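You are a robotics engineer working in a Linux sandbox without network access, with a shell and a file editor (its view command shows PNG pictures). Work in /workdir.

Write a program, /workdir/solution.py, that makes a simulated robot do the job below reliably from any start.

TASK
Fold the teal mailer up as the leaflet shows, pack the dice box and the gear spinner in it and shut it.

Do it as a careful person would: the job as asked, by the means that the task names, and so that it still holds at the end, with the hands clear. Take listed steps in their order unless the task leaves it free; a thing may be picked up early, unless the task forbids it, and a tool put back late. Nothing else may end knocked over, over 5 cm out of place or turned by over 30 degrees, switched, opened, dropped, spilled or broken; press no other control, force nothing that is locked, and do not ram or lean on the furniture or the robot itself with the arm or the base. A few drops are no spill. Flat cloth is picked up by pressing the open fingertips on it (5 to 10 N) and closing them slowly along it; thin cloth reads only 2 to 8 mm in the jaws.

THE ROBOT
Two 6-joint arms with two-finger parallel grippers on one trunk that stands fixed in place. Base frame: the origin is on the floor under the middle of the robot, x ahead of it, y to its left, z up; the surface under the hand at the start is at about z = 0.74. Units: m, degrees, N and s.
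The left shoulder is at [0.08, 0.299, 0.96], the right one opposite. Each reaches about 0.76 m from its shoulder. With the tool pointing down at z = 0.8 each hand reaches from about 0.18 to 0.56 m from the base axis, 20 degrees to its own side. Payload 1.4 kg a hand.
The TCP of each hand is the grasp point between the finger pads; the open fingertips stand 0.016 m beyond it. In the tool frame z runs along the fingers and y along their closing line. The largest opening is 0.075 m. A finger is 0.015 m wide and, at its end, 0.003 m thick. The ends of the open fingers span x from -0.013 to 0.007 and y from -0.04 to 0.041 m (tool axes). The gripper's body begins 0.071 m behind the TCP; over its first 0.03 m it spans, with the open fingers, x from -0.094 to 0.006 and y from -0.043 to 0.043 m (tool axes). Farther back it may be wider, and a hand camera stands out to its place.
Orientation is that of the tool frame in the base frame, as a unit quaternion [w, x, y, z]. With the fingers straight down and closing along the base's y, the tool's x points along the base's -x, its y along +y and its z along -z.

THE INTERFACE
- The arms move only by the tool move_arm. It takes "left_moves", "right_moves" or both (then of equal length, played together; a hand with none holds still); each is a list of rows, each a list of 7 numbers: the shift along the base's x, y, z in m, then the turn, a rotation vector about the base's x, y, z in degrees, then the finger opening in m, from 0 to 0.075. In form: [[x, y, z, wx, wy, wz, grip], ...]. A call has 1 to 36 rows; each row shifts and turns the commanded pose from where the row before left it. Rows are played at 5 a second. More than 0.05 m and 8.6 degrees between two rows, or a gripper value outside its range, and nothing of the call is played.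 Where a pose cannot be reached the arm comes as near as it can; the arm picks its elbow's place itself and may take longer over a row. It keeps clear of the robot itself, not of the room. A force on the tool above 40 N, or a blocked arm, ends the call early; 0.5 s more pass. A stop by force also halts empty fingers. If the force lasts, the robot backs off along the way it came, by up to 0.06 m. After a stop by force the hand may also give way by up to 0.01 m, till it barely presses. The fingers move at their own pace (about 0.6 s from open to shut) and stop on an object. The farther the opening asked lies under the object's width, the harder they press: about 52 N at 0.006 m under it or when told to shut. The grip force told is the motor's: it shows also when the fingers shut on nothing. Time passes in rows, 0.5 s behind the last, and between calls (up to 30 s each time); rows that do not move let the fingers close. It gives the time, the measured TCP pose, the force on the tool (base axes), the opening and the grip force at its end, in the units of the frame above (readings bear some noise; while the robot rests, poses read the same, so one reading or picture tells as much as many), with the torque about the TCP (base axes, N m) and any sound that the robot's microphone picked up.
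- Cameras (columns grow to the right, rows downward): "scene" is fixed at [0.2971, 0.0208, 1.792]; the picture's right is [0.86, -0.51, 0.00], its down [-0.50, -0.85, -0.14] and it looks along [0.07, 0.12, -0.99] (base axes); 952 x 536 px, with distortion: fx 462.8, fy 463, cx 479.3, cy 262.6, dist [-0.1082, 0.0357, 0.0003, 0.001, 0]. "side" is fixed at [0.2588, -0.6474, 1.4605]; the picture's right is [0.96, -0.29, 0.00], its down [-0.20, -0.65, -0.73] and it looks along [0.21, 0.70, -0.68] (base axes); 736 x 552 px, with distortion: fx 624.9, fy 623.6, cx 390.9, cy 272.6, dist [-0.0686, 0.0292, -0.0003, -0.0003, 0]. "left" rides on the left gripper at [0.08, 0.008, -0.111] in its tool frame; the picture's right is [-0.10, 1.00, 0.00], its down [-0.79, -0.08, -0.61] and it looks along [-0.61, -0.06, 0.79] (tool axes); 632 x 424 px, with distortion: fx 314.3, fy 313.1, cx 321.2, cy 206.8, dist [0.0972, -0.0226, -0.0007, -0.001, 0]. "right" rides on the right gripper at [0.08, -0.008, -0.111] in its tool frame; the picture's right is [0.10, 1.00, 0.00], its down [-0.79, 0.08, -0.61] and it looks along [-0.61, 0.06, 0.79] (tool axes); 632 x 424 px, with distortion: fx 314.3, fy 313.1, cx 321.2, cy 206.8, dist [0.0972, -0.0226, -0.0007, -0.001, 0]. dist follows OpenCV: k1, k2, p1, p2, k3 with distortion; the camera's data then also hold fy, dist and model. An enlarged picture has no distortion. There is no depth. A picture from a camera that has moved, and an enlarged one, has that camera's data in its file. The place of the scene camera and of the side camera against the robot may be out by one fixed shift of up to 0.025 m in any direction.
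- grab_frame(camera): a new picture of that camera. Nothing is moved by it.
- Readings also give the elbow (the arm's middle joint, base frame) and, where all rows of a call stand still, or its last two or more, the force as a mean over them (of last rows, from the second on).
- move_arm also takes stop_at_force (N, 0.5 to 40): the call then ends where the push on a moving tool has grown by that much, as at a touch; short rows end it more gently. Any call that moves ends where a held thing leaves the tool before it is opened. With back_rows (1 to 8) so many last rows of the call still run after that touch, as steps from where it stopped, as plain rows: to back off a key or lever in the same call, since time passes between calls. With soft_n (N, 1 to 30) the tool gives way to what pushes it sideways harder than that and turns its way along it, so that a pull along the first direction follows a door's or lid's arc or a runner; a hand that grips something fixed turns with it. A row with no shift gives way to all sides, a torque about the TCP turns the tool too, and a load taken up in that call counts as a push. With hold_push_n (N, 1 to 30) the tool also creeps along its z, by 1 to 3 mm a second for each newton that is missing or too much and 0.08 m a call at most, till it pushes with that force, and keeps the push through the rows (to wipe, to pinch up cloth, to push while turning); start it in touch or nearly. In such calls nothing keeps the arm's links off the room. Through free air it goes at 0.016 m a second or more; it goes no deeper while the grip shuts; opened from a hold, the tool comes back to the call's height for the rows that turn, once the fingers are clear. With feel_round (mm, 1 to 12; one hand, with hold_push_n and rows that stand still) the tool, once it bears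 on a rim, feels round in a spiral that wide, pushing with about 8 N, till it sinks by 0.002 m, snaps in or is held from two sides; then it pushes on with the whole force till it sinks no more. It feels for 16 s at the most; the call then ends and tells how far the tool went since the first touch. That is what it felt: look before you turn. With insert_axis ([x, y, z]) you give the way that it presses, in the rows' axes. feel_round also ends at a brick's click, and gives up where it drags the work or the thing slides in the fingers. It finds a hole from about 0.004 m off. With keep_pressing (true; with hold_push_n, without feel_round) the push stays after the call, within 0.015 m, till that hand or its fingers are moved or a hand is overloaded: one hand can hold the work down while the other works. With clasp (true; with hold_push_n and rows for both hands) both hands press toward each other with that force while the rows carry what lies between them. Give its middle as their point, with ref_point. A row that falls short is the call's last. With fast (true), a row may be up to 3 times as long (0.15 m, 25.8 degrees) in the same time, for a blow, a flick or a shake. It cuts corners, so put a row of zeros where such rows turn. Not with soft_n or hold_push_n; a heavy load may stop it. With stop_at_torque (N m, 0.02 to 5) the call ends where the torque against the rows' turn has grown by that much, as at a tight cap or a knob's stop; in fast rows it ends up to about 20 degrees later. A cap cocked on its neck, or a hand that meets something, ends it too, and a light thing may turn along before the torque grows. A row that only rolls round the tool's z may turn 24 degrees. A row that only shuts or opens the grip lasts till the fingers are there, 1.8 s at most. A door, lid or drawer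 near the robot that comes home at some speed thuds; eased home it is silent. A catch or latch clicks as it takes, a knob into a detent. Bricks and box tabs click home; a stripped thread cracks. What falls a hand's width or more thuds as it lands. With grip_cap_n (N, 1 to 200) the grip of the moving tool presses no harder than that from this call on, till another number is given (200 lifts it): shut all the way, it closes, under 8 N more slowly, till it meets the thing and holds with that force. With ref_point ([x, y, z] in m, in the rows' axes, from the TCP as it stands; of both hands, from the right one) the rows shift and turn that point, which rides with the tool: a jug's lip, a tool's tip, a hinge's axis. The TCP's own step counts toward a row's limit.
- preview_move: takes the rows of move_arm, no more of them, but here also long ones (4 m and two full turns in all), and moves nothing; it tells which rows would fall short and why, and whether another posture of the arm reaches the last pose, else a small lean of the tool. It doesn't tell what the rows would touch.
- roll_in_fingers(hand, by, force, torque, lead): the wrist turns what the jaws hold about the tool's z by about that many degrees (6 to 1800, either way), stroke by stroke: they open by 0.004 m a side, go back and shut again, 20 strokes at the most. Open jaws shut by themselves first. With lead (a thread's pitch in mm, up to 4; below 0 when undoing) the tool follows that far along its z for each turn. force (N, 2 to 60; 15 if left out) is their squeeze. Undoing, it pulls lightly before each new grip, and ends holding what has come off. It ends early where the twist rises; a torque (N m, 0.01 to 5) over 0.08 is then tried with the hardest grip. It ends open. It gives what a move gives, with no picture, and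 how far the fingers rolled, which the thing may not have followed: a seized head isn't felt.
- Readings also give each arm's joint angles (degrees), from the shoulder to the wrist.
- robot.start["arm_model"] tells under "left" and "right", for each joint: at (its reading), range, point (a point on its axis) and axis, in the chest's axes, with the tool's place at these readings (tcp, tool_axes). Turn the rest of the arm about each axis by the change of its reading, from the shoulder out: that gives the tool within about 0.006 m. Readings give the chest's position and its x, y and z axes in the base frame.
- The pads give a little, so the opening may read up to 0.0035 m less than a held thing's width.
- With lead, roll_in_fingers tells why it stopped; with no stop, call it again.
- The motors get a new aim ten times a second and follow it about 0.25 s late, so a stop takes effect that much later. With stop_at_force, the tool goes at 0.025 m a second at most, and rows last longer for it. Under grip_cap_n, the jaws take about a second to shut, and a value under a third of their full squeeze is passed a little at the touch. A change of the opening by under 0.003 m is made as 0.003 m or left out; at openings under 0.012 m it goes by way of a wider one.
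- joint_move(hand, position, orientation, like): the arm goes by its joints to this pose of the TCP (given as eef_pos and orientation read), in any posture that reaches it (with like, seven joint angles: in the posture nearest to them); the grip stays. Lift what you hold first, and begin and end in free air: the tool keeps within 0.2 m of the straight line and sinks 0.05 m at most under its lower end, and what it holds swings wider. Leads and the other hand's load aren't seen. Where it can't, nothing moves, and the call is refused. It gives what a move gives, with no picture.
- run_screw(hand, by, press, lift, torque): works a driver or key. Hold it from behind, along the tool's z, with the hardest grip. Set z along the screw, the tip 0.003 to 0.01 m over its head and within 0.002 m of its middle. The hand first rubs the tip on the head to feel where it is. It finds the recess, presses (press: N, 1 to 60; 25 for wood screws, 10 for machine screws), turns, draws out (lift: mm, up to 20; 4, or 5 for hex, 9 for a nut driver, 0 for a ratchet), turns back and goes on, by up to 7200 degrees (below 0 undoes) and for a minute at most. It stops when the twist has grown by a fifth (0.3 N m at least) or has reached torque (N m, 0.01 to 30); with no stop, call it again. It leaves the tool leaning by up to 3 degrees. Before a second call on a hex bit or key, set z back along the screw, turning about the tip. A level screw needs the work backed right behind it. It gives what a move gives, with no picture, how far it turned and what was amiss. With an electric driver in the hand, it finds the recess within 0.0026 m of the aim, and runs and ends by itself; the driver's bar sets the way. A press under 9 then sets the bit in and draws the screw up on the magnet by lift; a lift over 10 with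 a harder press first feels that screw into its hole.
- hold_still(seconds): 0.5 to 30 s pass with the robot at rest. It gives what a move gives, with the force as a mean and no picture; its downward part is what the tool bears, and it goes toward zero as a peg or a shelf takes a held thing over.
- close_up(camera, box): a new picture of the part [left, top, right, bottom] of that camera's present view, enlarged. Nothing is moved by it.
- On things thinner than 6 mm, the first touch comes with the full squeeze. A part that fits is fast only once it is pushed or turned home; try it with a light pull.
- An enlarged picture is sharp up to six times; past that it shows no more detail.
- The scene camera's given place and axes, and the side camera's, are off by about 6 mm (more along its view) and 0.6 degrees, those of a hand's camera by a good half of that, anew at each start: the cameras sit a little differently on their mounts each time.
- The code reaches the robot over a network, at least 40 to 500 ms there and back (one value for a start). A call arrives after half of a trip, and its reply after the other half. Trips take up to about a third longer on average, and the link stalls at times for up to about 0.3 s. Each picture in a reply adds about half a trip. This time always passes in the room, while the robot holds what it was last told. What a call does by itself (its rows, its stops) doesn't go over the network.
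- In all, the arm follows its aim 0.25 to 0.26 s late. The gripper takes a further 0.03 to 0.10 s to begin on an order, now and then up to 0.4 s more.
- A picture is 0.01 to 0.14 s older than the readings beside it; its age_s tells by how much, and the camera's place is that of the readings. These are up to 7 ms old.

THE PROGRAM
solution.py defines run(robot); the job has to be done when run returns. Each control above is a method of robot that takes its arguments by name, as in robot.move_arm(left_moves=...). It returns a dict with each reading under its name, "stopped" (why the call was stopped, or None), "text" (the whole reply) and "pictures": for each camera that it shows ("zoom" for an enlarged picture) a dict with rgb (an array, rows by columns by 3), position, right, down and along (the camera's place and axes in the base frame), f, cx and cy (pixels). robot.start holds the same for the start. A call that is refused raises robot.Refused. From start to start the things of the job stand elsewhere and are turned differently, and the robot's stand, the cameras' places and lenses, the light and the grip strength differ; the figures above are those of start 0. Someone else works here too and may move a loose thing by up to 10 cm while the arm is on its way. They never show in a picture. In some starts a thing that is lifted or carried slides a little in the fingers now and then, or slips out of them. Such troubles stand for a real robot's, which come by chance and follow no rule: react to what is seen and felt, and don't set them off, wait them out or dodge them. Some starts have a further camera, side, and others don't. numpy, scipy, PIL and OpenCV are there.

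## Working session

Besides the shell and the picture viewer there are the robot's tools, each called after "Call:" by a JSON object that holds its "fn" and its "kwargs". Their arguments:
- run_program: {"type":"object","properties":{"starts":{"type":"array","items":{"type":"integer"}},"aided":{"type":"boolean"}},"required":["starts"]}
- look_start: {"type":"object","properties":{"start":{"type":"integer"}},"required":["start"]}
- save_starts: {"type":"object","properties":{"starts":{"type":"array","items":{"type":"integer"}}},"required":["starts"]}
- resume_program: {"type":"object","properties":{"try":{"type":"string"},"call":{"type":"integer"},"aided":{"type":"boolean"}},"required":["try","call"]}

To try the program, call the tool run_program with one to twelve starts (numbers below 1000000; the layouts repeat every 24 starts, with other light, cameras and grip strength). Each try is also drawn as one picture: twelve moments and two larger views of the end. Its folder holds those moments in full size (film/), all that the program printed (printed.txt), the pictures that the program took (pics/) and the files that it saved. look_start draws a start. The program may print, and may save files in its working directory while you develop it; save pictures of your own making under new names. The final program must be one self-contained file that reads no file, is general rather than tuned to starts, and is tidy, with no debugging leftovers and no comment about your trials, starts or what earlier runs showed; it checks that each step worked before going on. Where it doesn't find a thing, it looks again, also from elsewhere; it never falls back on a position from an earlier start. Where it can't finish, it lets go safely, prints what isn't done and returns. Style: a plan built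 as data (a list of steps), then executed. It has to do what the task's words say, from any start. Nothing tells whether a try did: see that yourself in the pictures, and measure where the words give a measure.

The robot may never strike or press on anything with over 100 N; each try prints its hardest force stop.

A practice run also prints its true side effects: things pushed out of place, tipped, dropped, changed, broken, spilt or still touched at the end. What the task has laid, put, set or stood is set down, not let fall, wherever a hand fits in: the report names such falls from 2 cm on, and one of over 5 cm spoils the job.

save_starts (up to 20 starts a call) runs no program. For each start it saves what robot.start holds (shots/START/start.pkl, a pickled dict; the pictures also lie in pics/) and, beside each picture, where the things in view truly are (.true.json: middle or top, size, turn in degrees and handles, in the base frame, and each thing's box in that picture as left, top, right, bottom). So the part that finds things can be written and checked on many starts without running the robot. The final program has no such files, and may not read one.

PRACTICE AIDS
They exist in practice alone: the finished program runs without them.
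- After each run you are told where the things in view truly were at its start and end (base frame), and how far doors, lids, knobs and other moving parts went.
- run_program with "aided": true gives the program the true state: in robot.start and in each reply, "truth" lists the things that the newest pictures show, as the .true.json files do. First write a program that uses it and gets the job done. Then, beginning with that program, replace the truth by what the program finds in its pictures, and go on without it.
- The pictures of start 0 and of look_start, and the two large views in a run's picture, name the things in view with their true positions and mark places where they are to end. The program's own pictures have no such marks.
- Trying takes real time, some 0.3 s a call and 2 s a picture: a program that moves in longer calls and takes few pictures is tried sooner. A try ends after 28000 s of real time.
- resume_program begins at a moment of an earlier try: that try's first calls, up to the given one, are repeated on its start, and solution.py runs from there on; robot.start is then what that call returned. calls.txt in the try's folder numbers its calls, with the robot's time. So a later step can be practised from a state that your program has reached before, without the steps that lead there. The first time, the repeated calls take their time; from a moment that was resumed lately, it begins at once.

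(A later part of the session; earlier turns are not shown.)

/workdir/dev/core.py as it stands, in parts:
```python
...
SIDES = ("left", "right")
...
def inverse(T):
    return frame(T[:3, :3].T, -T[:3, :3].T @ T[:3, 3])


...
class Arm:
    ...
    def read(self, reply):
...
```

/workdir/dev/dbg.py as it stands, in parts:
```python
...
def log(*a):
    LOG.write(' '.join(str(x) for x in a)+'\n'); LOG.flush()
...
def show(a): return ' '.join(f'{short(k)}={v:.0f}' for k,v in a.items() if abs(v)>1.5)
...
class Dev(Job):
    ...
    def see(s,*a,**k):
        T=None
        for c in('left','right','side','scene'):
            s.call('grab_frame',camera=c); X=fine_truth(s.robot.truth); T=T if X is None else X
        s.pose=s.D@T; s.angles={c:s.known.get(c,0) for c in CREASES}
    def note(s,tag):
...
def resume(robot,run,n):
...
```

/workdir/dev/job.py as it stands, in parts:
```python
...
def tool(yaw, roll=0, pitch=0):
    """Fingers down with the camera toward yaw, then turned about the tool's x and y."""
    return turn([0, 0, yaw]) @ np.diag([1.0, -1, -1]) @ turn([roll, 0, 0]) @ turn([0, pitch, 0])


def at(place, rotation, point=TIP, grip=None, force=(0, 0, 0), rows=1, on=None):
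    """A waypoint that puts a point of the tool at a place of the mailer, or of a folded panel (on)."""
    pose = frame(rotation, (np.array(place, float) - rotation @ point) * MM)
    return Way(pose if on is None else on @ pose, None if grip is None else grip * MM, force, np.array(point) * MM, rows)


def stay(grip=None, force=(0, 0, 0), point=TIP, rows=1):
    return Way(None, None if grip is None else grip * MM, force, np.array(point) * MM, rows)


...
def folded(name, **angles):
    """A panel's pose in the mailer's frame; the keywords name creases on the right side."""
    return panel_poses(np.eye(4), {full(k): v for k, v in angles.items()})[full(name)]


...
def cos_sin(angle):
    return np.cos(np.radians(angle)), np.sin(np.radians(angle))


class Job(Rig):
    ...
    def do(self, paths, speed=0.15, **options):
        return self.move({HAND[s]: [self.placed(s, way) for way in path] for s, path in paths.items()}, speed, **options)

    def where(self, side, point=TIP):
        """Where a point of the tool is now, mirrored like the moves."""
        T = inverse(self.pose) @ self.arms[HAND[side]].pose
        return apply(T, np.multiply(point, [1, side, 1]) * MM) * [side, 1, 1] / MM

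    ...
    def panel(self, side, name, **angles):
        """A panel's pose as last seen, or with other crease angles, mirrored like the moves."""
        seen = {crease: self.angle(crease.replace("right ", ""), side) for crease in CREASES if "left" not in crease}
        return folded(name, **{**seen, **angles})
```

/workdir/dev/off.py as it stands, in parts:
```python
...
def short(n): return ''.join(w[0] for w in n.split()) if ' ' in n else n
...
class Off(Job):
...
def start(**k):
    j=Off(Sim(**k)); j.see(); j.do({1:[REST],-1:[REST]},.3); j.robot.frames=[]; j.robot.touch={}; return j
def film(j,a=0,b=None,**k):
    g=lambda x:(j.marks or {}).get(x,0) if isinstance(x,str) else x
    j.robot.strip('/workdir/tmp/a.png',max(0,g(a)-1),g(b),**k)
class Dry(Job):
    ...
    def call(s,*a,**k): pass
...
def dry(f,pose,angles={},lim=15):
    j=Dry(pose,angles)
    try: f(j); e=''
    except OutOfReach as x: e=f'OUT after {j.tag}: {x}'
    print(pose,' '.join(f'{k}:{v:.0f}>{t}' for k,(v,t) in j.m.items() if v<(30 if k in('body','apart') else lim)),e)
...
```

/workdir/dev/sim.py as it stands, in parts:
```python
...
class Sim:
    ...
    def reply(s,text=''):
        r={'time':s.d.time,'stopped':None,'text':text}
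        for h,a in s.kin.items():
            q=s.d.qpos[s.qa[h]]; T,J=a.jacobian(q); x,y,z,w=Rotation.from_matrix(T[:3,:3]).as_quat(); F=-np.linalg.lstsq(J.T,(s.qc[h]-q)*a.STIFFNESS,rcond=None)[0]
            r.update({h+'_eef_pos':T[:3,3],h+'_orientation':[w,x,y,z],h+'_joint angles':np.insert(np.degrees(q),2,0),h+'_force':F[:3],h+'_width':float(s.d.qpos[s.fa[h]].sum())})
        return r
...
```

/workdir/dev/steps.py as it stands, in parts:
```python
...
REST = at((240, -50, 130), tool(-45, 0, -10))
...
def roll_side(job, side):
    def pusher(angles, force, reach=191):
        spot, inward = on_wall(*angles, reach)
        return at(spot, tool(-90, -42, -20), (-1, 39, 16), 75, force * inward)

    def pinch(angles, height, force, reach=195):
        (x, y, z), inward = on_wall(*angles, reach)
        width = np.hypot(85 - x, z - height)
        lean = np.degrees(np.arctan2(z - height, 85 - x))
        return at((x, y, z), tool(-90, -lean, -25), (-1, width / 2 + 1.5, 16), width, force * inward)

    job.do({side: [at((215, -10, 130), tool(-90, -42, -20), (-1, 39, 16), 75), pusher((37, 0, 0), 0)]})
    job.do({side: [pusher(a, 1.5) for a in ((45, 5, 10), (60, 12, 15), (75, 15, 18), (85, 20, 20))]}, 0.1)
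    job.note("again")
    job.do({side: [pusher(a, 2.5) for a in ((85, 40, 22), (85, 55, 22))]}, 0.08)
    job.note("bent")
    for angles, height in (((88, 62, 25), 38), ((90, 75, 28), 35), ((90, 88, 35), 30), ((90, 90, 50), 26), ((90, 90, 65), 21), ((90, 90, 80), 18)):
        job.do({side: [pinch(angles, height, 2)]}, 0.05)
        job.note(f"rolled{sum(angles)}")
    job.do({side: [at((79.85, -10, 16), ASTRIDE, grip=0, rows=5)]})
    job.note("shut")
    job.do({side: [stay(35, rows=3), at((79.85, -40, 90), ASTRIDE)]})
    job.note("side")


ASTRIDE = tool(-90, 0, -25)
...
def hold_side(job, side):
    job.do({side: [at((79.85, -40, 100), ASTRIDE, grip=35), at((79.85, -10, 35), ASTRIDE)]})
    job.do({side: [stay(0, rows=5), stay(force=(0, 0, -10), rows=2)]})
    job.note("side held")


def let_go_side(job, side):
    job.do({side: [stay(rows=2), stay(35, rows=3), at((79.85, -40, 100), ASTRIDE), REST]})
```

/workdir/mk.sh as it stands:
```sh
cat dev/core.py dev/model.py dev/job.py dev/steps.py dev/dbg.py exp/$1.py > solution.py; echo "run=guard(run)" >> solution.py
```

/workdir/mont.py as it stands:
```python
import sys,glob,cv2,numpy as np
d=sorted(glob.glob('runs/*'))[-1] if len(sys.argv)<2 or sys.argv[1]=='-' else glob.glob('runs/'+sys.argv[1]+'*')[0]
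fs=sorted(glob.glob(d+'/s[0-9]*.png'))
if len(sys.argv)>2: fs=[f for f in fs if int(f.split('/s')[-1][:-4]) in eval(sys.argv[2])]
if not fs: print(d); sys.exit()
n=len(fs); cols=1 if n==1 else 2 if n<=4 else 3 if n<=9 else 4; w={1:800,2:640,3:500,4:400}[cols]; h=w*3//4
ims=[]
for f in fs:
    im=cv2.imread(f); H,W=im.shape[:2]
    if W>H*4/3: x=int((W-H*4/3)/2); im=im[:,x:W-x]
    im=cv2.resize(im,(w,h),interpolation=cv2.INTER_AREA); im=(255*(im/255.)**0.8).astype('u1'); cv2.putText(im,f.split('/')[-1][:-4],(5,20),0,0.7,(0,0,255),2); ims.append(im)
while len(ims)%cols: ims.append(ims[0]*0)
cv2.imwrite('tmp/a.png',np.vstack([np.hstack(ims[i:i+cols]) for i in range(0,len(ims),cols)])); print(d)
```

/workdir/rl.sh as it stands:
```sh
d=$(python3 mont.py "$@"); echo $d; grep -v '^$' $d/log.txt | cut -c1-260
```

Call:
{"fn": "resume_program", "kwargs": {"try": "043_start22", "call": 290, "aided": true}}

```text
start 22: the program ran to its end; ended at 508 s after 49 calls; force stops 0; side effects: order box right side is still touched; order box right inner is still touched; picture: runs/044_start22/film.png
truly, at the start (base frame, m): teal mailer middle [0.38, 0.037, 0.741], turned -85.0 degrees; dice box middle [0.351, -0.26, 0.749], turned 95.0 degrees; teal mailer inside top [0.384, 0.037, 0.743], turned -85.0 degrees; gear spinner middle [0.537, 0.261, 0.748], turned 26.0 degrees; teal mailer right inner wall middle [0.397, -0.143, 0.741], turned to -0.0 degrees (shut 90.0, open 0.0); teal mailer right wall top middle [0.394, -0.11, 0.741], turned to -0.0 degrees (shut 90.0, open 0.0); teal mailer right outer wall middle [0.391, -0.076, 0.741], turned to -0.0 degrees (shut 90.0, open 0.0); teal mailer right front ear middle [0.309, -0.072, 0.741],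 turned to -0.0 degrees (shut 90.0, open 0.0); teal mailer right back ear middle [0.47, -0.058, 0.741], turned to 0.0 degrees (shut 90.0, open 0.0); teal mailer front wall middle [0.299, 0.03, 0.741], turned to 0.0 degrees (shut 90.0, open 0.0); teal mailer right lid wing middle [0.551, -0.042, 0.741], turned to 0.0 degrees (shut 90.0, open 0.0); teal mailer back wall middle [0.462, 0.045, 0.741], turned to -0.0 degrees (shut 90.0, open 0.0); teal mailer lid middle [0.542, 0.052, 0.741], turned to -0.0 degrees (shut 90.0, open 0.0); teal mailer left inner wall middle [0.364, 0.217, 0.741], turned to -0.0 degrees (shut 90.0, open 0.0); teal mailer left front ear middle [0.291, 0.132, 0.741], turned to -0.0 degrees (shut 90.0, open 0.0); teal mailer left outer wall middle [0.37, 0.151, 0.741], turned to -0.0 degrees (shut 90.0, open 0.0)
truly, at the end (base frame, m): teal mailer middle [0.429, -0.016, 0.745], turned -89.0 degrees; teal mailer inside top [0.433, -0.016, 0.746], turned -89.0 degrees; gear spinner middle [0.537, 0.261, 0.748], turned 26.0 degrees; teal mailer right wall top middle [0.43, -0.099, 0.802], turned to 95.1 degrees (shut 90.0, open 0.0); teal mailer right front ear middle [0.4, -0.098, 0.771], turned to 89.4 degrees (shut 90.0, open 0.0); teal mailer right inner wall middle [0.43, -0.095, 0.772], turned to 85.3 degrees (shut 90.0, open 0.0); teal mailer right outer wall middle [0.43, -0.101, 0.772], turned to 89.6 degrees (shut 90.0, open 0.0); teal mailer left inner wall middle [0.428, 0.071, 0.81], turned to 62.3 degrees (shut 90.0, open 0.0); teal mailer left wall top middle [0.427, 0.101, 0.801], turned to 52.8 degrees (shut 90.0, open 0.0); teal mailer front wall middle [0.377, -0.018, 0.775], turned to 88.6 degrees (shut 90.0, open 0.0);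 teal mailer left front ear middle [0.398, 0.062, 0.778], turned to 89.4 degrees (shut 90.0, open 0.0); teal mailer left lid wing middle [0.491, 0.074, 0.858], turned to -1.2 degrees (shut 90.0, open 0.0); teal mailer right lid wing middle [0.491, -0.114, 0.851], turned to 6.0 degrees (shut 90.0, open 0.0); teal mailer left outer wall middle [0.427, 0.085, 0.773], turned to 52.0 degrees (shut 90.0, open 0.0); teal mailer back wall middle [0.481, -0.017, 0.775], turned to 88.3 degrees (shut 90.0, open 0.0); teal mailer left back ear middle [0.458, 0.063, 0.778], turned to 89.4 degrees (shut 90.0, open 0.0)
truly, parts that move: teal mailer right inner wall turns from 90 (shut) to 0 (open) degrees: -0 at the start, -0 to 104.6 on the way, 85.3 at the end; teal mailer right wall top turns from 90 (shut) to 0 (open) degrees: -0 at the start, -0 to 95.1 on the way, 95.1 at the end; teal mailer right outer wall turns from 90 (shut) to 0 (open) degrees: -0 at the start, -0 to 90.4 on the way, 89.6 at the end; teal mailer right front ear turns from 90 (shut) to 0 (open) degrees: -0 at the start, -0 to 90 on the way, 89.4 at the end; teal mailer right back ear turns from 90 (shut) to 0 (open) degrees: 0 at the start, 0 to 0 on the way, 0 at the end; teal mailer front wall turns from 90 (shut) to 0 (open) degrees: 0 at the start, 0 to 88.6 on the way, 88.6 at the end; teal mailer right lid wing turns from 90 (shut) to 0 (open) degrees: 0 at the start, 0 to 6 on the way, 6 at the end; teal mailer back wall turns from 90 (shut) to 0 (open) degrees: -0 at the start, -0 to 88.4 on the way, 88.3 at the end
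```

```bash
cd /workdir; sh rl.sh
```

```text
runs/044_start22
[303] 458s pinched: li=8 lw=-1 lid=-10 | d0,0,0 L(178,-20,47) F(1,2,-1) w75
[306] 466s side held: ri=86 | d0,0,0 R(82,-11,34) F(0,-2,10) w9 L(199,-23,53) F(0,0,0) w75
[307] 468s under: lo=1 | d0,0,0[(1, 0)] L(173,-23,27) F(-1,0,0) w75
[308] 470s up: lt=1 li=10 lo=49 | d2,1,-1[(1, 0)] L(90,1,67) F(-2,-3,1) w75
63>62 f2.0 r52; 76>80 f2.1 r52; 94>92 f1.6 r52; 104>93 f1.9 r51; 104>95 f3.4 r52; 104>96 f4.9 r52; 104>97 f6.0 r52; 104>98 f7.1 r53; 
[317] 482s stop: lo=90 lbe=92 | d7,3,-1 L(47,2,80) F(-8,-1,2) w75
[318] 484s rest: lo=50 | d7,3,-1 L(145,-10,136) F(0,1,-2) w75
[320] 489s again: lt=9 li=18 lo=90 | d7,3,-1 L(93,-13,72) F(-3,0,2) w75
[321] 490s bent: lt=48 li=26 | d7,3,-1 L(73,-12,52) F(-2,-1,3) w75
[322] 491s rolled175: lt=71 li=24 | d7,3,-1 L(62,-13,48) F(-1,-1,0) w59
[323] 492s rolled193: lt=92 | d7,3,-1 L(62,-13,40) F(-2,-2,2) w55
[324] 493s rolled213: lt=98 lo=89 li=34 | d7,3,-1 L(63,-11,34) F(1,-1,2) w47
[325] 494s rolled230: lfe=90 li=51 lbe=90 | d7,3,-1 R(84,-11,34) F(1,-2,11) w9 L(67,-10,27) F(0,-1,2) w38
[326] 496s rolled245: li=62 | d7,3,-1 L(68,-10,23) F(2,0,4) w29
snap1 
[328] 498s rolled260: lfe=89 li=78 lt=87 lbe=89 | d6,3,-1
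[329] 499s shut: li=109 lo=90 lt=71 | d6,3,-1 L(75,-9,22) F(-1,-3,5) w9
[330] 502s side: lt=70 | d6,3,-1 L(78,-39,88) F(-1,1,-1) w34
   !! 331 move_arm  left hand out of reach, approached as far as the arm can: row 12 (row 12: the arm would meet the other arm; short by 0.001 m and 5.0 degrees) / the left forearm leant on something, up to 13 N
   !! 332 move_arm  left hand out of reach, approached as far as the arm can: row 1 (row 1: the arm would meet the other arm; short by 0.012 m and 3.0 degrees) / the left forearm leant on something, up to 12 N
[332] 506s pressed: li=62 lt=53 lo=52 | d8,5,-1[(4, 2)] R(87,-10,33) F(1,-3,15) w9 L(89,-23,111) F(-5,-2,1) w0
   !! 333 move_arm  left hand out of reach, approached as far as the arm can: row 3 (row 3: the arm would meet the other arm; short by 0.012 m and 8.0 degrees) / the left forearm leant on something, up to 11 N
   !! 334 move_arm  right hand out of reach, approached as far as the arm can: row 1 (row 1: the arm would meet the other arm; short by 0.024 m and 4.0 degrees) / the left forearm leant on something, up to 11 N
[338] 508s end: ri=85 | d0,0,0[(4, 2)] R(79,-12,33) F(1,-1,15) w9 L(96,-30,111) F(-4,-3,2) w0
snap2 front=89 back=88 lid=-10 lfe=89 lbe=89 lo=52 lt=53 li=62 rfe=89 rbe=90 rw=6 ro=90 rt=95 ri=85
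```

View /workdir/tmp/a.png

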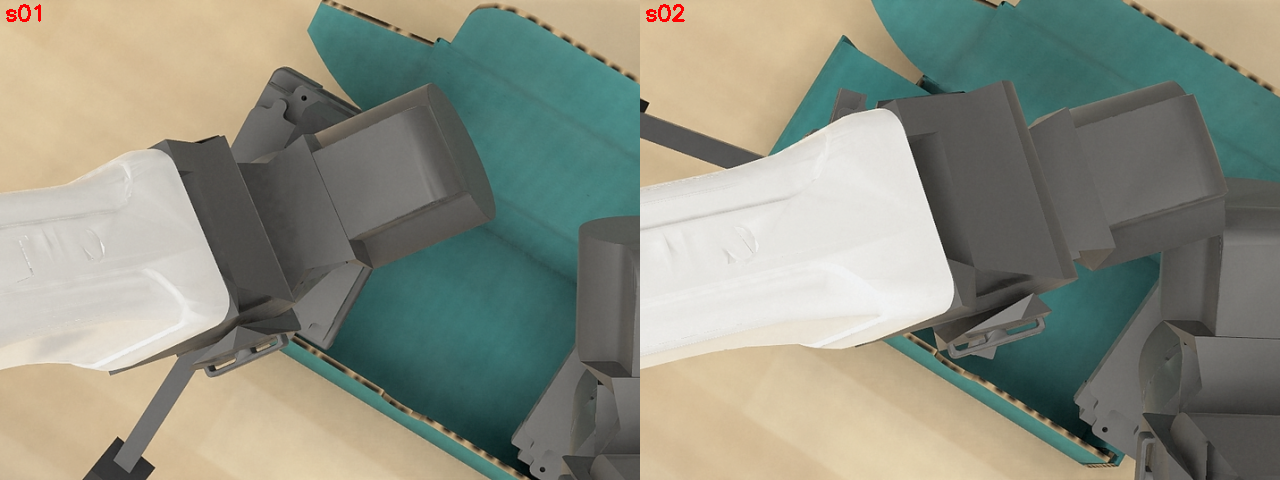

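```bash
cd /workdir; cat > exp/f1.py <<'E'
def run(robot):
    j=resume(robot,'044',329); side=-1
    j.snaps=[('end','scene',(0,0,40),150)]
    j.do({side:[stay(rows=3)]},grip_cap_n=8); j.note('eased'); log(j.reply['left_gripper_force'])
    for f in(4,8,12,16,20):
        j.do({side:[at((79.85,-10,16),ASTRIDE,force=(0,0,-f),rows=3)]}); j.note(f'f{f}'); log(j.where(side).round(1),j.arms['left'].force,j.reply['left_gripper_force'])
    j.do({side:[stay(rows=2),stay(35,rows=3),at((79.85,-40,100),ASTRIDE),REST]},grip_cap_n=200); j.note('off')
    let_go_side(j,-side)
    j.see(); j.note('end')
    log(show(j.angles))
E
sh mk.sh f1
```

```text
(no output)
```

Call:
{"fn": "resume_program", "kwargs": {"try": "044_start22", "call": 329, "aided": true}}

```text
start 22: the program ran to its end; ended at 515 s after 13 calls; force stops 0; side effects: none; picture: runs/045_start22/film.png
truly, at the start (base frame, m): teal mailer middle [0.38, 0.037, 0.741], turned -85.0 degrees; dice box middle [0.351, -0.26, 0.749], turned 95.0 degrees; teal mailer inside top [0.384, 0.037, 0.743], turned -85.0 degrees; gear spinner middle [0.537, 0.261, 0.748], turned 26.0 degrees; teal mailer right inner wall middle [0.397, -0.143, 0.741], turned to -0.0 degrees (shut 90.0, open 0.0); teal mailer right wall top middle [0.394, -0.11, 0.741], turned to -0.0 degrees (shut 90.0, open 0.0); teal mailer right outer wall middle [0.391, -0.076, 0.741], turned to -0.0 degrees (shut 90.0, open 0.0); teal mailer right front ear middle [0.309, -0.072, 0.741], turned to -0.0 degrees (shut 90.0, open 0.0); teal mailer right back ear middle [0.47, -0.058, 0.741], turned to 0.0 degrees (shut 90.0, open 0.0); teal mailer front wall middle [0.299, 0.03, 0.741], turned to 0.0 degrees (shut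 90.0, open 0.0); teal mailer right lid wing middle [0.551, -0.042, 0.741], turned to 0.0 degrees (shut 90.0, open 0.0); teal mailer back wall middle [0.462, 0.045, 0.741], turned to -0.0 degrees (shut 90.0, open 0.0); teal mailer lid middle [0.542, 0.052, 0.741], turned to -0.0 degrees (shut 90.0, open 0.0); teal mailer left inner wall middle [0.364, 0.217, 0.741], turned to -0.0 degrees (shut 90.0, open 0.0); teal mailer left front ear middle [0.291, 0.132, 0.741], turned to -0.0 degrees (shut 90.0, open 0.0); teal mailer left outer wall middle [0.37, 0.151, 0.741], turned to -0.0 degrees (shut 90.0, open 0.0)
truly, at the end (base frame, m): teal mailer middle [0.427, -0.015, 0.741], turned -89.0 degrees; dice box middle [0.351, -0.275, 0.749], turned 90.0 degrees; teal mailer inside top [0.431, -0.014, 0.743], turned -89.0 degrees; gear spinner middle [0.537, 0.261, 0.748], turned 26.0 degrees; teal mailer right lid wing middle [0.489, -0.107, 0.852], turned to 6.0 degrees (shut 90.0, open 0.0); teal mailer right wall top middle [0.429, -0.095, 0.802], turned to 93.0 degrees (shut 90.0, open 0.0); teal mailer right front ear middle [0.4, -0.095, 0.771], turned to 89.5 degrees (shut 90.0, open 0.0); teal mailer left wall top middle [0.426, 0.066, 0.803], turned to 80.8 degrees (shut 90.0, open 0.0); teal mailer right outer wall middle [0.429, -0.098, 0.772], turned to 89.6 degrees (shut 90.0, open 0.0); teal mailer left lid wing middle [0.488, 0.081, 0.852], turned to -1.2 degrees (shut 90.0, open 0.0); teal mailer right inner wall middle [0.429, -0.091, 0.772], turned to 86.3 degrees (shut 90.0, open 0.0); teal mailer left front ear middle [0.396, 0.065, 0.771], turned to 89.5 degrees (shut 90.0, open 0.0); teal mailer left outer wall middle [0.426, 0.069, 0.772],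 turned to 89.6 degrees (shut 90.0, open 0.0); teal mailer right back ear middle [0.459, -0.094, 0.771], turned to 89.4 degrees (shut 90.0, open 0.0); teal mailer left inner wall middle [0.426, 0.062, 0.774], turned to 98.4 degrees (shut 90.0, open 0.0); teal mailer left back ear middle [0.455, 0.066, 0.771], turned to 89.4 degrees (shut 90.0, open 0.0)
truly, parts that move: teal mailer right inner wall turns from 90 (shut) to 0 (open) degrees: -0 at the start, -0 to 86.3 on the way, 86.3 at the end; teal mailer right wall top turns from 90 (shut) to 0 (open) degrees: -0 at the start, -0 to 94.5 on the way, 93 at the end; teal mailer right outer wall turns from 90 (shut) to 0 (open) degrees: -0 at the start, -0 to 90.4 on the way, 89.6 at the end; teal mailer right front ear turns from 90 (shut) to 0 (open) degrees: -0 at the start, -0 to 90 on the way, 89.5 at the end; teal mailer right back ear turns from 90 (shut) to 0 (open) degrees: 0 at the start, 0 to 89.4 on the way, 89.4 at the end; teal mailer front wall turns from 90 (shut) to 0 (open) degrees: 0 at the start, 0 to 89.1 on the way, 89.1 at the end; teal mailer right lid wing turns from 90 (shut) to 0 (open) degrees: 0 at the start, 0 to 6 on the way, 6 at the end; teal mailer back wall turns from 90 (shut) to 0 (open) degrees: -0 at the start, -0 to 88.9 on the way, 88.9 at the end
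```

```bash
cd /workdir; sh rl.sh
```

```text
runs/045_start22
[330] 500s eased: li=109 lo=90 lt=71 | d6,3,-1 L(74,-9,22) F(-1,-2,5) w9
11.3
[331] 502s f4:  | d6,3,-1
[73.6 -8.6 22. ] [ 0.2 -0.3  8.3] 11.2
[332] 503s f8: li=102 lt=78 | d6,3,-1
[73.8 -9.1 20.8] [-2.1 -0.7  9.6] 11.7
   !! 333 move_arm  heard: click
[333] 504s f12: li=100 lt=81 | d6,3,-1 L(73,-9,17) F(1,1,12) w10
[73.5 -9.  17.2] [ 0.7 -0.9 11.6] 9.9
[334] 505s f16:  | d6,3,-1 L(73,-10,8) F(2,2,9) w10
[ 73.3 -10.3   8.5] [ 2.4 -2.3  9. ] 9.1
[335] 506s f20:  | d6,3,-1
[ 71.5 -10.4   6.6] [ 3.1 -2.2 12.4] 8.4
[336] 511s off: li=98 | d6,3,-1
[341] 514s end: rt=93 | d0,0,0
snap1 front=89 back=89 lid=-10 lfe=90 lbe=89 lo=90 lt=81 li=98 rfe=90 rbe=90 rw=6 ro=90 rt=93 ri=86
```

```bash
cd /workdir
python3 - <<'E'
s=open('dev/steps.py').read()
s=s.replace('''    job.do({side: [stay(35, rows=3), at((79.85, -40, 90), ASTRIDE)]})
    job.note("side")''','''    job.do({side: [stay(rows=3), at((79.85, -10, 13), ASTRIDE, force=(0, 0, -12), rows=8), stay(force=(0, 0, -12), rows=2)]}, grip_cap_n=8)
    job.note("slid")
    job.do({side: [stay(rows=2), stay(35, rows=3), at((79.85, -40, 100), ASTRIDE), REST]}, grip_cap_n=200)
    job.note("side")''')
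open('dev/steps.py','w').write(s)
E
cat dev/sim.py | cut -c1-260
```

```text
# offline stand-in for the robot (own model from measurements); exec after core.py, model.py
import mujoco, pickle
from scipy.spatial import ConvexHull
def _box(x0,x1,y0,y1,z0,z1): return [(x,y,z) for x in(x0,x1) for y in(y0,y1) for z in(z0,z1)]
def _cyl(c,ax,r,h0,h1,n=10):
    ax=np.array(ax,float); u=np.cross(ax,[.3,.5,.8]); u/=np.linalg.norm(u); v=np.cross(ax,u)
    return [np.array(c)+ax*h+r*(u*np.cos(t)+v*np.sin(t)) for t in np.arange(n)*2*np.pi/n for h in(h0,h1)]
def _pl(L): return [(x,y,z) for x,u,z in L for y in(0,u)]
FINGER=[_pl([(5,3,16),(-6.5,3,16),(5,3.9,13),(5,7.3,-5),(-26,6,-5)]),_pl([(5,7.3,-5),(-26,6,-5),(5,9.1,-13),(5,19.8,-38),(5,23,-55),(-60,13,-38),(-60,15,-55)]),
        _box(-92,5,0,15,-58,-45),_box(-40,5,0,23,-71,-55)]
BODY={'plate':_box(-94,6,-43,43,-92,-71),'motor':_cyl((-43,0,0),(0,0,1),29,-170,-92),'lump':_box(-98,-70,-15,15,-122,-92),'cam':_box(72,102,-20,20,-135,-105),'stick':_box(-15,75,-4,4,-130,-122)}
LEN={'front':160,'back':160,'lid':144,'tuck':134,'ear':55,'wing':90,'outer':103,'top':97,'inner':96}
class Sim:
    class Refused(Exception): pass
    def __init__(s,pose=(0.38,-0.06,-90),angles={},neutral=None,stiff=1.,mu=.75,mucard=0.35,items=None,rng=(-100,185),latched=()):
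        st=pickle.load(open('/workdir/shots/22/start.pkl','rb')); s.start=dict(st); s.meshes={}; s.stiff=stiff
        V=lambda a:' '.join(f'{x:.6f}' for x in np.ravel(a)); A=[]; B=[]; act=[]; eq=[]; ex=[]
        def geom(name,pts,extra): s.meshes[name]=np.array(pts); A.append(f'<mesh name="{name}" vertex="{V(pts)}"/>'); return f'<geom name="{name}" type="mesh" mesh="{name}" {extra}/>'
        s.kin={h:Arm(st,h) for h in SIDES}
        for h,a in s.kin.items():
            c=h[0].upper(); bit=2 if h=='left' else 4; hand=f'contype="{bit}" conaffinity="{7-bit}" friction="{mu} 0.002 0.0001" priority="1" mass="0" condim="4"'; x=''; p=a.points
            T=lambda pts:apply(a.home,np.array(pts,float)*MM)
            for j in range(6):
                com=[p[1],(p[1]+p[2])/2,(p[2]+p[3])/2,p[4],p[5],T([-43,0,-80])][j]; m=[.3,1.47,.98,.47,.4,.6][j]; I=[1e-3,.012,.007,8e-4,4e-4,1e-3][j]
                x+=f'<body name="{c}{j}" gravcomp="1"><inertial pos="{V(com)}" mass="{m}" diaginertia="{I} {I} {I}"/><joint name="{c}{j}" pos="{V(p[j])}" axis="{V(a.axes[j])}" ref="{a.q0[j]}" armature="{.032 if j<3 else .004}" damping="{5 if j<3 else 1}" frict
                act.append(f'<position joint="{c}{j}" kp="{a.STIFFNESS[j]}"/>')
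                if j in(1,2): d=p[j+1]-p[j]; L=np.linalg.norm(d); x+=geom(f'{c}.link{j}',_cyl(p[j],d/L,.033,-.02,L+.02,8),hand)
                if j==3: x+=geom(f'{c}.wrist4',_cyl(p[4],a.axes[4],.032,-.06,.0,8)+_cyl(p[3],a.axes[3],.03,-.03,.03,8),hand)
                if j==4: x+=geom(f'{c}.wrist5',T(_cyl((-43,0,0),(0,0,1),31,-215,-170)),hand)
            for k,v in BODY.items(): x+=geom(f'{c}.{k}',T(v),hand)
            for sg,f in((1,'p'),(-1,'m')):
                x+=f'<body name="{c}{f}" gravcomp="1"><inertial pos="{V(T([-10,0,-30]))}" mass="0.08" diaginertia="1e-4 1e-4 1e-4"/><joint name="{c}{f}" type="slide" axis="{V(sg*a.home[:3,1])}" armature="1" damping="60"/>'
                x+=''.join(geom(f'{c}.{f}{i}',T(np.array(v)*[1,sg,1]),hand) for i,v in enumerate(FINGER))+'</body>'
            eq.append(f'<joint joint1="{c}p" joint2="{c}m" solref="0.004 1" solimp="0.99 0.999 0.001"/>'); act.append(f'<position joint="{c}p" kp="34000" forcerange="-104 104"/>'); ex.append(f'<exclude body1="{c}p" body2="{c}m"/>')
            B.append(x+'</body>'*6)
        def panel(n):
            par,_,_,out=PANELS[n]; o=np.array(out,float)*MM; area=abs(np.sum(o[:,0]*np.roll(o[:,1],1)-o[:,1]*np.roll(o[:,0],1)))/2; x=f'<body name="{n}">'
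            if par is None: x+='<freejoint name="base"/>'
            else:
                pt,ax=crease_line(n); L=LEN[n.split()[-1]]/160*stiff
                x+=f'<joint name="{n}" pos="{V(pt)}" axis="{V(ax)}" stiffness="{.18*L}" frictionloss="{.02*L}" damping="{.004*L+.001}" armature="2e-5" range="{np.radians(rng[0])} {np.radians(rng[1])}" solreffriction="0.003 1" solimpfriction="0.999 0.9999 0.001
            x+=geom(n,[(*q,z) for q in o for z in(0,CARD)],f'mass="{area*.45}" friction="{mucard} 0.001 0.0001" contype="1" conaffinity="7"')
            return x+''.join(panel(k) for k in PANELS if PANELS[k][0]==n)+'</body>'
        B.append(panel('base'))
        for h in SIDES: ex+=[f'<exclude body1="{h} inner" body2="{k}"/>' for k in('base',h+' outer')]+[f'<exclude body1="{h} outer" body2="{k}"/>' for k in()]
        for n,(p,yaw) in (items or {}).items():
            pts=_box(-.042,.042,-.023,.023,-.009,.009) if n=='dice' else _cyl((0,0,0),(0,0,1),.026,-.008,.008,16)
            B.append(f'<body name="{n}" pos="{V(p)}" euler="0 0 {np.radians(yaw)}"><freejoint/>'+geom(n,pts,'mass="0.04" friction="0.4 0.001 0.0001" contype="1" conaffinity="7"')+'</body>')
        xml=f'''<mujoco><compiler angle="radian"/><option timestep="0.001" integrator="implicitfast" cone="elliptic" impratio="5"><flag multiccd="enable"/></option>
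        <default><geom solref="0.004 1" solimp="0.99 0.999 0.001"/></default><asset>{''.join(A)}</asset><worldbody><geom name="table" type="plane" size="1 1 1" pos="0 0 {TABLE}" friction="0.45 0.001 0.0001" contype="1" conaffinity="7"/><geom name="BODY" type="
        <contact>{''.join(ex)}</contact><equality>{''.join(eq)}</equality><actuator>{''.join(act)}</actuator></mujoco>'''
        s.m=m=mujoco.MjModel.from_xml_string(xml); s.d=d=mujoco.MjData(m); s.adr=np.array([m.joint(n).qposadr[0] for n in CREASES]); s.jid=np.array([m.joint(n).id for n in CREASES])
        s.qa={h:np.array([m.joint(f'{h[0].upper()}{j}').qposadr[0] for j in range(6)]) for h in SIDES}; s.fa={h:[m.joint(h[0].upper()+f).qposadr[0] for f in 'pm'] for h in SIDES}
        s.ba=m.joint('base').qposadr[0]; d.qpos[s.ba:s.ba+7]=[pose[0],pose[1],TABLE,np.cos(np.radians(pose[2]/2)),0,0,np.sin(np.radians(pose[2]/2))]
        for n,i in zip(CREASES,s.adr): d.qpos[i]=np.radians(angles.get(n,0)); m.qpos_spring[i]=np.radians((neutral or {}).get(n,max(0,angles.get(n,0)-5) if angles.get(n,0)>=0 else angles[n]+5))
        s.aim={}; s.qc={}; s.want={}; s.gc={}; s.locked=set(); s.frames=[]; s.touch={}; s.peak={}
        for h in latched: s.lock(h)
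        for i,(h,sg) in enumerate((('left',1),('right',-1))):
            a=s.kin[h]; s.aim[h]=frame(np.diag([-1.,1,-1]),[.3,sg*.33,.95]); s.qc[h]=a.solve(s.aim[h],a.q0,200)[0]; d.qpos[s.qa[h]]=d.ctrl[7*i:7*i+6]=s.qc[h]; d.qpos[s.fa[h]]=d.ctrl[7*i+6]=.0375; s.want[h]=s.gc[h]=.075
        mujoco.mj_forward(m,d); s.start.update(s.reply()); s.n=0; s.film=True
        for h in SIDES:
            pic=dict(st['pictures'][h]); C=s.kin[h].chain(s.qc[h])[0]@s.kin[h].mount; pic.update(right=C[:3,0],down=C[:3,1],along=C[:3,2],position=C[:3,3]); s.start['pictures']={**s.start['pictures'],h:pic}
    def lock(s,h):
        for k in('outer','top','inner'): j=s.m.joint(f'{h} {k}'); s.m.qpos_spring[j.qposadr[0]]=np.pi/2; j.stiffness[0]=4; s.m.dof_damping[j.dofadr[0]]=.02; s.locked.add(f'{h} {k}')
    def state(s): return (s.d.qpos.copy(),s.d.ctrl.copy(),s.m.qpos_spring.copy(),dict(s.aim),dict(s.qc),dict(s.want),dict(s.gc),set(s.locked),s.d.time,s.m.actuator_forcerange.copy())
    def restore(s,t):
        s.d.qpos[:],s.d.ctrl[:],s.m.qpos_spring[:],s.aim,s.qc,s.want,s.gc,lk,s.d.time,s.m.actuator_forcerange[:]=t; s.d.qvel[:]=0
        for h in SIDES:
            if h+' top' in lk: s.lock(h)
        mujoco.mj_forward(s.m,s.d)
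    @property
    def angles(s): return dict(zip(CREASES,np.degrees(s.d.qpos[s.adr])))
    @property
    def pose(s): b=s.d.body('base'); return frame(b.xmat.reshape(3,3).copy(),b.xpos.copy())
    def tick(s,q1,n=10):
        m,d=s.m,s.d; q0=dict(s.qc); s.qc=q1; free=np.array([c not in s.locked for c in CREASES])
        for k in range(1,n+1):
            for i,h in enumerate(SIDES):
                d.ctrl[7*i:7*i+6]=q0[h]+(q1[h]-q0[h])*k/n; s.gc[h]+=np.clip(s.want[h]-s.gc[h],-.0025,.0025); d.ctrl[7*i+6]=s.gc[h]/2-(.003 if s.gc[h]<1e-4 else 0)
            mujoco.mj_step(m,d,20); th=d.qpos[s.adr]; ne=m.qpos_spring[s.adr]; y=np.radians(22)
            new=np.maximum(ne,np.where(th>y,.55*(th-y),-9)); back=(th<new-y); new=np.where(back,np.minimum(new,np.where(new>0,th+y,.55*(th+y))),new); new+=np.where(np.abs(th-new)>y,(th-new)*.02/200,0)
            m.qpos_spring[s.adr]=np.where(free,new,ne)
        a=s.angles
        for h in SIDES:
            if a[h+' top']+a[h+' inner']>174 and a[h+' outer']>75 and h+' top' not in s.locked: s.lock(h)
        f=np.zeros(6); now={}
        for i in range(d.ncon):
            c=d.contact[i]; g=[m.geom(x).name for x in c.geom]; hands=[x for x in g if x[1]=='.']
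            if hands or ('table' not in g):
                mujoco.mj_contactForce(m,d,i,f); key='~'.join(sorted(g)); now[key]=now.get(key,0)+f[0]
        for k,v in now.items(): s.touch[k]=max(s.touch.get(k,0),v)
        s.now=now
        for k,v in a.items(): s.peak[k]=max(s.peak.get(k,-999),v)
        if s.film: s.frames.append(d.qpos.copy())
    def reply(s,text=''):
        r={'time':s.d.time,'stopped':None,'text':text}
        for h,a in s.kin.items():
            q=s.d.qpos[s.qa[h]]; T,J=a.jacobian(q); x,y,z,w=Rotation.from_matrix(T[:3,:3]).as_quat(); F=-np.linalg.lstsq(J.T,(s.qc[h]-q)*a.STIFFNESS,rcond=None)[0]
            r.update({h+'_eef_pos':T[:3,3],h+'_orientation':[w,x,y,z],h+'_joint angles':np.insert(np.degrees(q),2,0),h+'_force':F[:3],h+'_width':float(s.d.qpos[s.fa[h]].sum())})
        return r
    def move_arm(s,left_moves=None,right_moves=None,grip_cap_n=None):
        rows={h:r for h,r in(('left',left_moves),('right',right_moves)) if r}; s.n+=1; text=''
        for h in rows:
            if grip_cap_n: s.m.actuator_forcerange[7*SIDES.index(h)+6]=np.array([-2,2])*min(grip_cap_n,52)
        for i in range(len(next(iter(rows.values())))):
            q=dict(s.qc); only=False
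            for h,r in rows.items():
                r=np.array(r[i]); only|=abs(r[6]-s.want[h])>1e-4 and not r[:6].any(); s.aim[h]=nudged(s.aim[h],np.r_[r[:3],np.radians(r[3:6])]); q[h],e=s.kin[h].solve(s.aim[h],q[h]); s.want[h]=r[6]
                if e>.003: text='out of reach'
            s.tick(q)
        for _ in range(3): s.tick(s.qc)
        return s.reply(text)
    def hold_still(s,seconds):
        for _ in range(int(seconds*5)): s.tick(s.qc)
        return s.reply()
    def contacts(s,least=.15):
        t=' '.join(f'{k}:{v:.1f}' for k,v in sorted(s.touch.items()) if v>least); s.touch={}; return t
    def draw(s,qpos,eye,at,size=(400,300),f=520):
        "z-buffer picture; eye, at in the base frame"
        m=s.m; d=mujoco.MjData(m); d.qpos[:]=qpos; mujoco.mj_kinematics(m,d); W,H=size
        z=np.array(at)-eye; z/=np.linalg.norm(z); x=np.cross(z,[0,0,1.]) if abs(z[2])<.99 else np.array([0,-1.,0]); x/=np.linalg.norm(x); R=np.c_[x,np.cross(z,x),z]
        img=np.full((H,W,3),(170,200,220),'u1'); zb=np.zeros((H,W),'f4'); idm=np.zeros((H,W),'i4'); U,Vv=np.meshgrid((np.arange(W)-W/2)/f,(np.arange(H)-H/2)/f)
        if not hasattr(s,'hulls'): s.hulls={n:ConvexHull(p) for n,p in s.meshes.items()}
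        for k,(n,h) in enumerate(s.hulls.items()):
            b=m.geom(n).bodyid[0]; Rb=d.xmat[b].reshape(3,3); P=(h.points@Rb.T+d.xpos[b]-eye)@R
            if P[:,2].min()<.05 or 'link' in n or 'wrist4' in n: continue
            uv=P[:,:2]/P[:,2:]*f+[W/2,H/2]; N=h.equations[:,:3]@Rb.T@R; col=np.array({'L.':(200,130,110),'R.':(120,120,200)}.get(n[:2],(150,160,20) if n in PANELS else (30,130,240)),float)
            for tri,nn in zip(h.simplices,N):
                dd=nn@P[tri[0]]
                if dd>=0: continue
                x0,y0=np.maximum(np.floor(uv[tri].min(0)),0).astype(int); x1,y1=np.minimum(np.ceil(uv[tri].max(0))+1,[W,H]).astype(int)
                if x1<=x0 or y1<=y0: continue
                mk=np.zeros((y1-y0,x1-x0),'u1'); cv2.fillConvexPoly(mk,((uv[tri]-[x0,y0])*16).astype('i4'),1,shift=4); w=np.s_[y0:y1,x0:x1]
                iz=np.clip((nn[0]*U[w]+nn[1]*Vv[w]+nn[2])/dd,1/P[tri,2].max(),1/P[tri,2].min()); ok=(mk>0)&(iz>zb[w]); zb[w][ok]=iz[ok]; idm[w][ok]=k+1; img[w][ok]=np.clip(col*(.75+.45*(nn@[-.35,-.7,-.6])),0,255)
        e=(idm!=np.roll(idm,1,0))|(idm!=np.roll(idm,1,1)); img[e]=img[e]//2
        return img
    def strip(s,name,first=0,last=None,n=8,eyes=((-.1,-.55,.35),),at=(0,0,.06),cols=4,size=(400,300),f=620):
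        "n frames between two frame numbers, from these eyes (mailer frame at the first frame)"
        fr=s.frames[first:last]; q=fr[0][s.ba:s.ba+7]; M=frame(Rotation.from_quat([*q[4:],q[3]]).as_matrix(),q[:3]); ims=[]
        for e in eyes:
            for i in np.linspace(0,len(fr)-1,n).astype(int):
                im=s.draw(fr[i],apply(M,e),apply(M,at),size,f*size[0]/400); cv2.putText(im,str(first+i),(4,16),0,.55,(0,0,0),1); ims.append(im)
        while len(ims)%cols: ims.append(ims[0]*0)
        cv2.imwrite(name,np.vstack([np.hstack(ims[i:i+cols]) for i in range(0,len(ims),cols)]))
```

```bash
cd /workdir; cat >> dev/steps.py <<'E'


def fold_wing(job, side):
    """Sweep the wing round with the front finger while the other one comes to back the lid, and squeeze it flat."""
    tilt = job.panel(side, "lid") @ inverse(folded("lid", back=90))
    lean = tool(0, 0, -66)

    def sweep(angle, reach=42):
        c, s = cos_sin(angle)
        width = np.interp(angle, [30, 80, 105, 120, 140, 160], [20, 60, 48, 38, 27, 14])
        return at((72.1 + reach * c, 51.5 - reach * s, 120), lean, (-1, width / 2 + 1.5, 16), width, on=tilt)

    job.do({side: [at((190, 60, 140), lean, grip=20), sweep(-25, 75), sweep(-25)]})
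    job.note("behind")
    job.do({side: [sweep(angle) for angle in range(0, 91, 15)]}, 0.08)
    job.note("square")
    job.do({side: [sweep(angle) for angle in range(105, 166, 15)]}, 0.06)
    job.note("round")
    job.do({side: [at((34, 50, 120), lean, grip=0, rows=4, on=tilt)]})
    job.call("hold_still", seconds=3)
    job.note("flat")
    job.do({side: [sweep(angle) for angle in range(160, 69, -15)] + [sweep(50, 70), REST]}, 0.1)
    job.note("wing")
E
cat > tmp/t1.py <<'E'
exec(open('/workdir/dev/off.py').read())
BOX={'front':89,'back':89,'lid':-10,**{f'{h} {k}':90 for h in SIDES for k in('front ear','back ear','outer','top','inner')}}
def f(j): hold_side(j,-1); fold_wing(j,1); let_go_side(j,-1)
for x in(.38,.42,.45): dry(f,(x,0,-90),BOX)
j=start(pose=(.42,0,-90),angles=BOX,latched=SIDES)
f(j); film(j,'side held','wing',n=12,eyes=((.1,-.25,.5),),at=(.06,.03,.1))
E
python3 tmp/t1.py | sed 's/lfe=.*ri=9. *|/|/' | cut -c1-330
```

```text
(0.38, 0, -90) body:25>0 r6:14>side held 
(0.42, 0, -90) r6:15>side held 
(0.45, 0, -90) r4:0>side held 
[23] side held: front=88 back=82 lid=-9 | d[-1. -0.  0.] [ 0. -0. -0.] R[239. -50. 129.] L[ 81. -10.  32.]
       L.m0~linner:36.1 L.m1~linner:26.6 L.p0~louter:46.3 L.p1~louter:26.0 lback ear~linner:0.4 lfront ear~linner:0.4
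[41] behind: front=87 back=82 lid=-8 | d[-1. -2. -0.] [ 0. -0. -0.] R[107.  92. 115.] L[ 81. -10.  30.]
       L.m0~linner:34.7 L.m1~linner:28.0 L.p0~louter:45.8 L.p1~louter:26.3 lback ear~linner:0.7 lback ear~louter:0.4 lfront ear~linner:1.2 lfront ear~louter:0.3
[52] square: front=87 back=91 lid=-3 | d[-3. -6.  0.] [ 0. -0. -1.] R[ 83.  66. 119.] L[ 84. -12.  29.]
       L.m0~linner:37.5 L.m1~linner:27.4 L.m2~lwing:0.9 L.m2~lid:3.7 L.p0~louter:38.9 L.p1~louter:30.4 R.p0~rwing:4.6 back~ltop:1.5 lback ear~linner:3.5 lback ear~louter:1.9 lfront ear~linner:2.8 lfront ear~louter:6.3
[60] round: front=87 back=90 | d[-3. -7.  0.] [-0. -0. -1.] R[ 33.  65. 118.] L[ 83. -14.  28.]
       L.m0~linner:41.6 L.m1~linner:26.7 L.m2~lid:3.6 L.p0~louter:36.9 L.p1~louter:33.8 L.p2~lwing:0.8 R.p0~rwing:6.9 R.p1~lid:1.3 lback ear~linner:3.5 lback ear~louter:5.3 lfront ear~linner:2.9 lfront ear~louter:4.1
[82] flat: front=87 back=86 lid=-3 | d[ -1. -10.   0.] [-0. -0. -0.] R[ 34.  63. 119.] L[ 81. -15.  27.]
       L.m0~linner:36.3 L.m1~linner:27.8 L.p0~louter:39.0 L.p1~louter:33.0 R.p1~lid:0.6 lback ear~linner:2.7 lback ear~louter:0.7 lfront ear~linner:4.2 lfront ear~louter:0.8
[104] wing: front=87 back=84 lid=-5 | d[ -3. -15.  -0.] [-0.  0. -0.] R[240. -50. 130.] L[ 83. -18.  25.]
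       L.m0~linner:40.3 L.m1~linner:29.3 L.m2~lwing:2.6 L.m2~lid:6.1 L.p0~louter:40.5 L.p1~louter:30.6 L.p2~lwing:1.2 R.p0~rwing:0.7 R.p1~lid:7.2 lback ear~linner:3.7 lback ear~louter:0.9 lfront ear~linner:3.9 lfront ear~louter:1.0
```

```bash
cd /workdir; cat >> dev/off.py <<'E'
BOX={'front':89,'back':89,'lid':-10,**{f'{h} {k}':90 for h in SIDES for k in('front ear','back ear','outer','top','inner')}}
def box(pose=(.42,0,-90),angles={},**k):
    "assembled box with captured walls"
    global show
    r=Sim(pose=pose,angles={**BOX,**angles},latched=SIDES,**k)
    for n in('front','back'): jn=r.m.joint(n); r.m.qpos_spring[jn.qposadr[0]]=np.radians(89); jn.stiffness[0]=8; r.m.dof_damping[jn.dofadr[0]]=.05; r.locked.add(n)
    show=lambda a:' '.join(f'{short(k)}={v:.0f}' for k,v in a.items() if k in('lid','tuck') or 'wing' in k)
    def contacts(least=.3):
        t=' '.join(f'{k}:{v:.1f}' for k,v in sorted(r.touch.items()) if v>least and 'ear~' not in k and not('.' in k and v>20 and('inner' in k or 'outer' in k))); r.touch={}; return t
    r.contacts=contacts
    j=Off(r); j.see(); j.do({1:[REST],-1:[REST]},.3); r.frames=[]; r.touch={}; return j
E
python3 - <<'E'
s=open('/workdir/dev/steps.py').read()
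s=s.replace("at((79.85, -40, 100), ASTRIDE, grip=35), at((79.85, -10, 35), ASTRIDE)]","at((79.85, -50, 100), ASTRIDE, grip=35), at((79.85, -24, 35), ASTRIDE)]").replace("stay(35, rows=3), at((79.85, -40, 100), ASTRIDE), REST]})\n\n\ndef fold_wing","stay(35, rows=3), at((79.85, -50, 100), ASTRIDE), REST]})\n\n\ndef fold_wing")
open('/workdir/dev/steps.py','w').write(s)
E
cat > tmp/t1.py <<'E'
exec(open('/workdir/dev/off.py').read())
def f(j): hold_side(j,-1); fold_wing(j,1); let_go_side(j,-1)
for x in(.38,.40): dry(f,(x,0,-90),BOX)
j=box((.40,0,-90))
f(j); film(j,'side held','wing',n=12,eyes=((.05,-.15,.5),),at=(.06,.03,.1))
E
python3 tmp/t1.py | cut -c1-250
```

```text
(0.38, 0, -90) body:11>0 r6:14>side held 
(0.4, 0, -90) r6:14>side held 
[23] side held: lid=-8 tuck=-0 lw=-0 rw=-0 | d[5. 0. 1.] [-0. -1. -0.] R[239. -51. 129.] L[ 76. -23.  32.]
       
[41] behind: lid=-7 tuck=-0 lw=-0 rw=-0 | d[9. 0. 3.] [-0. -2. -0.] R[107.  91. 115.] L[ 73. -22.  31.]
       
[52] square: lid=14 tuck=-0 lw=-0 rw=7 | d[ 6. -5.  1.] [-0. -1. -2.] R[ 76.  62. 123.] L[ 75. -26.  30.]
       R.p0~rwing:2.4
[60] round: lid=6 tuck=-0 lw=-0 rw=6 | d[ 7. -5.  2.] [-0. -1. -1.] R[ 32.  62. 119.] L[ 74. -27.  29.]
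       L.m2~lid:1.6 R.p0~lid:1.6 R.p1~rwing:1.4
[82] flat: lid=-2 tuck=-0 lw=-0 rw=5 | d[ 7. -8.  2.] [-0. -1. -1.] R[ 34.  63. 119.] L[ 74. -28.  27.]
       R.p1~rwing:0.4 R.p3~rwing:0.4
[104] wing: lid=-4 tuck=-0 lw=-0 rw=4 | d[  5. -11.   1.] [-0. -1. -1.] R[240. -50. 130.] L[ 76. -31.  26.]
       L.m2~lwing:0.8 L.m2~lid:4.1 R.p0~lid:5.5 R.p0~rwing:1.7 R.p1~lid:0.3 R.p1~rwing:1.2
```

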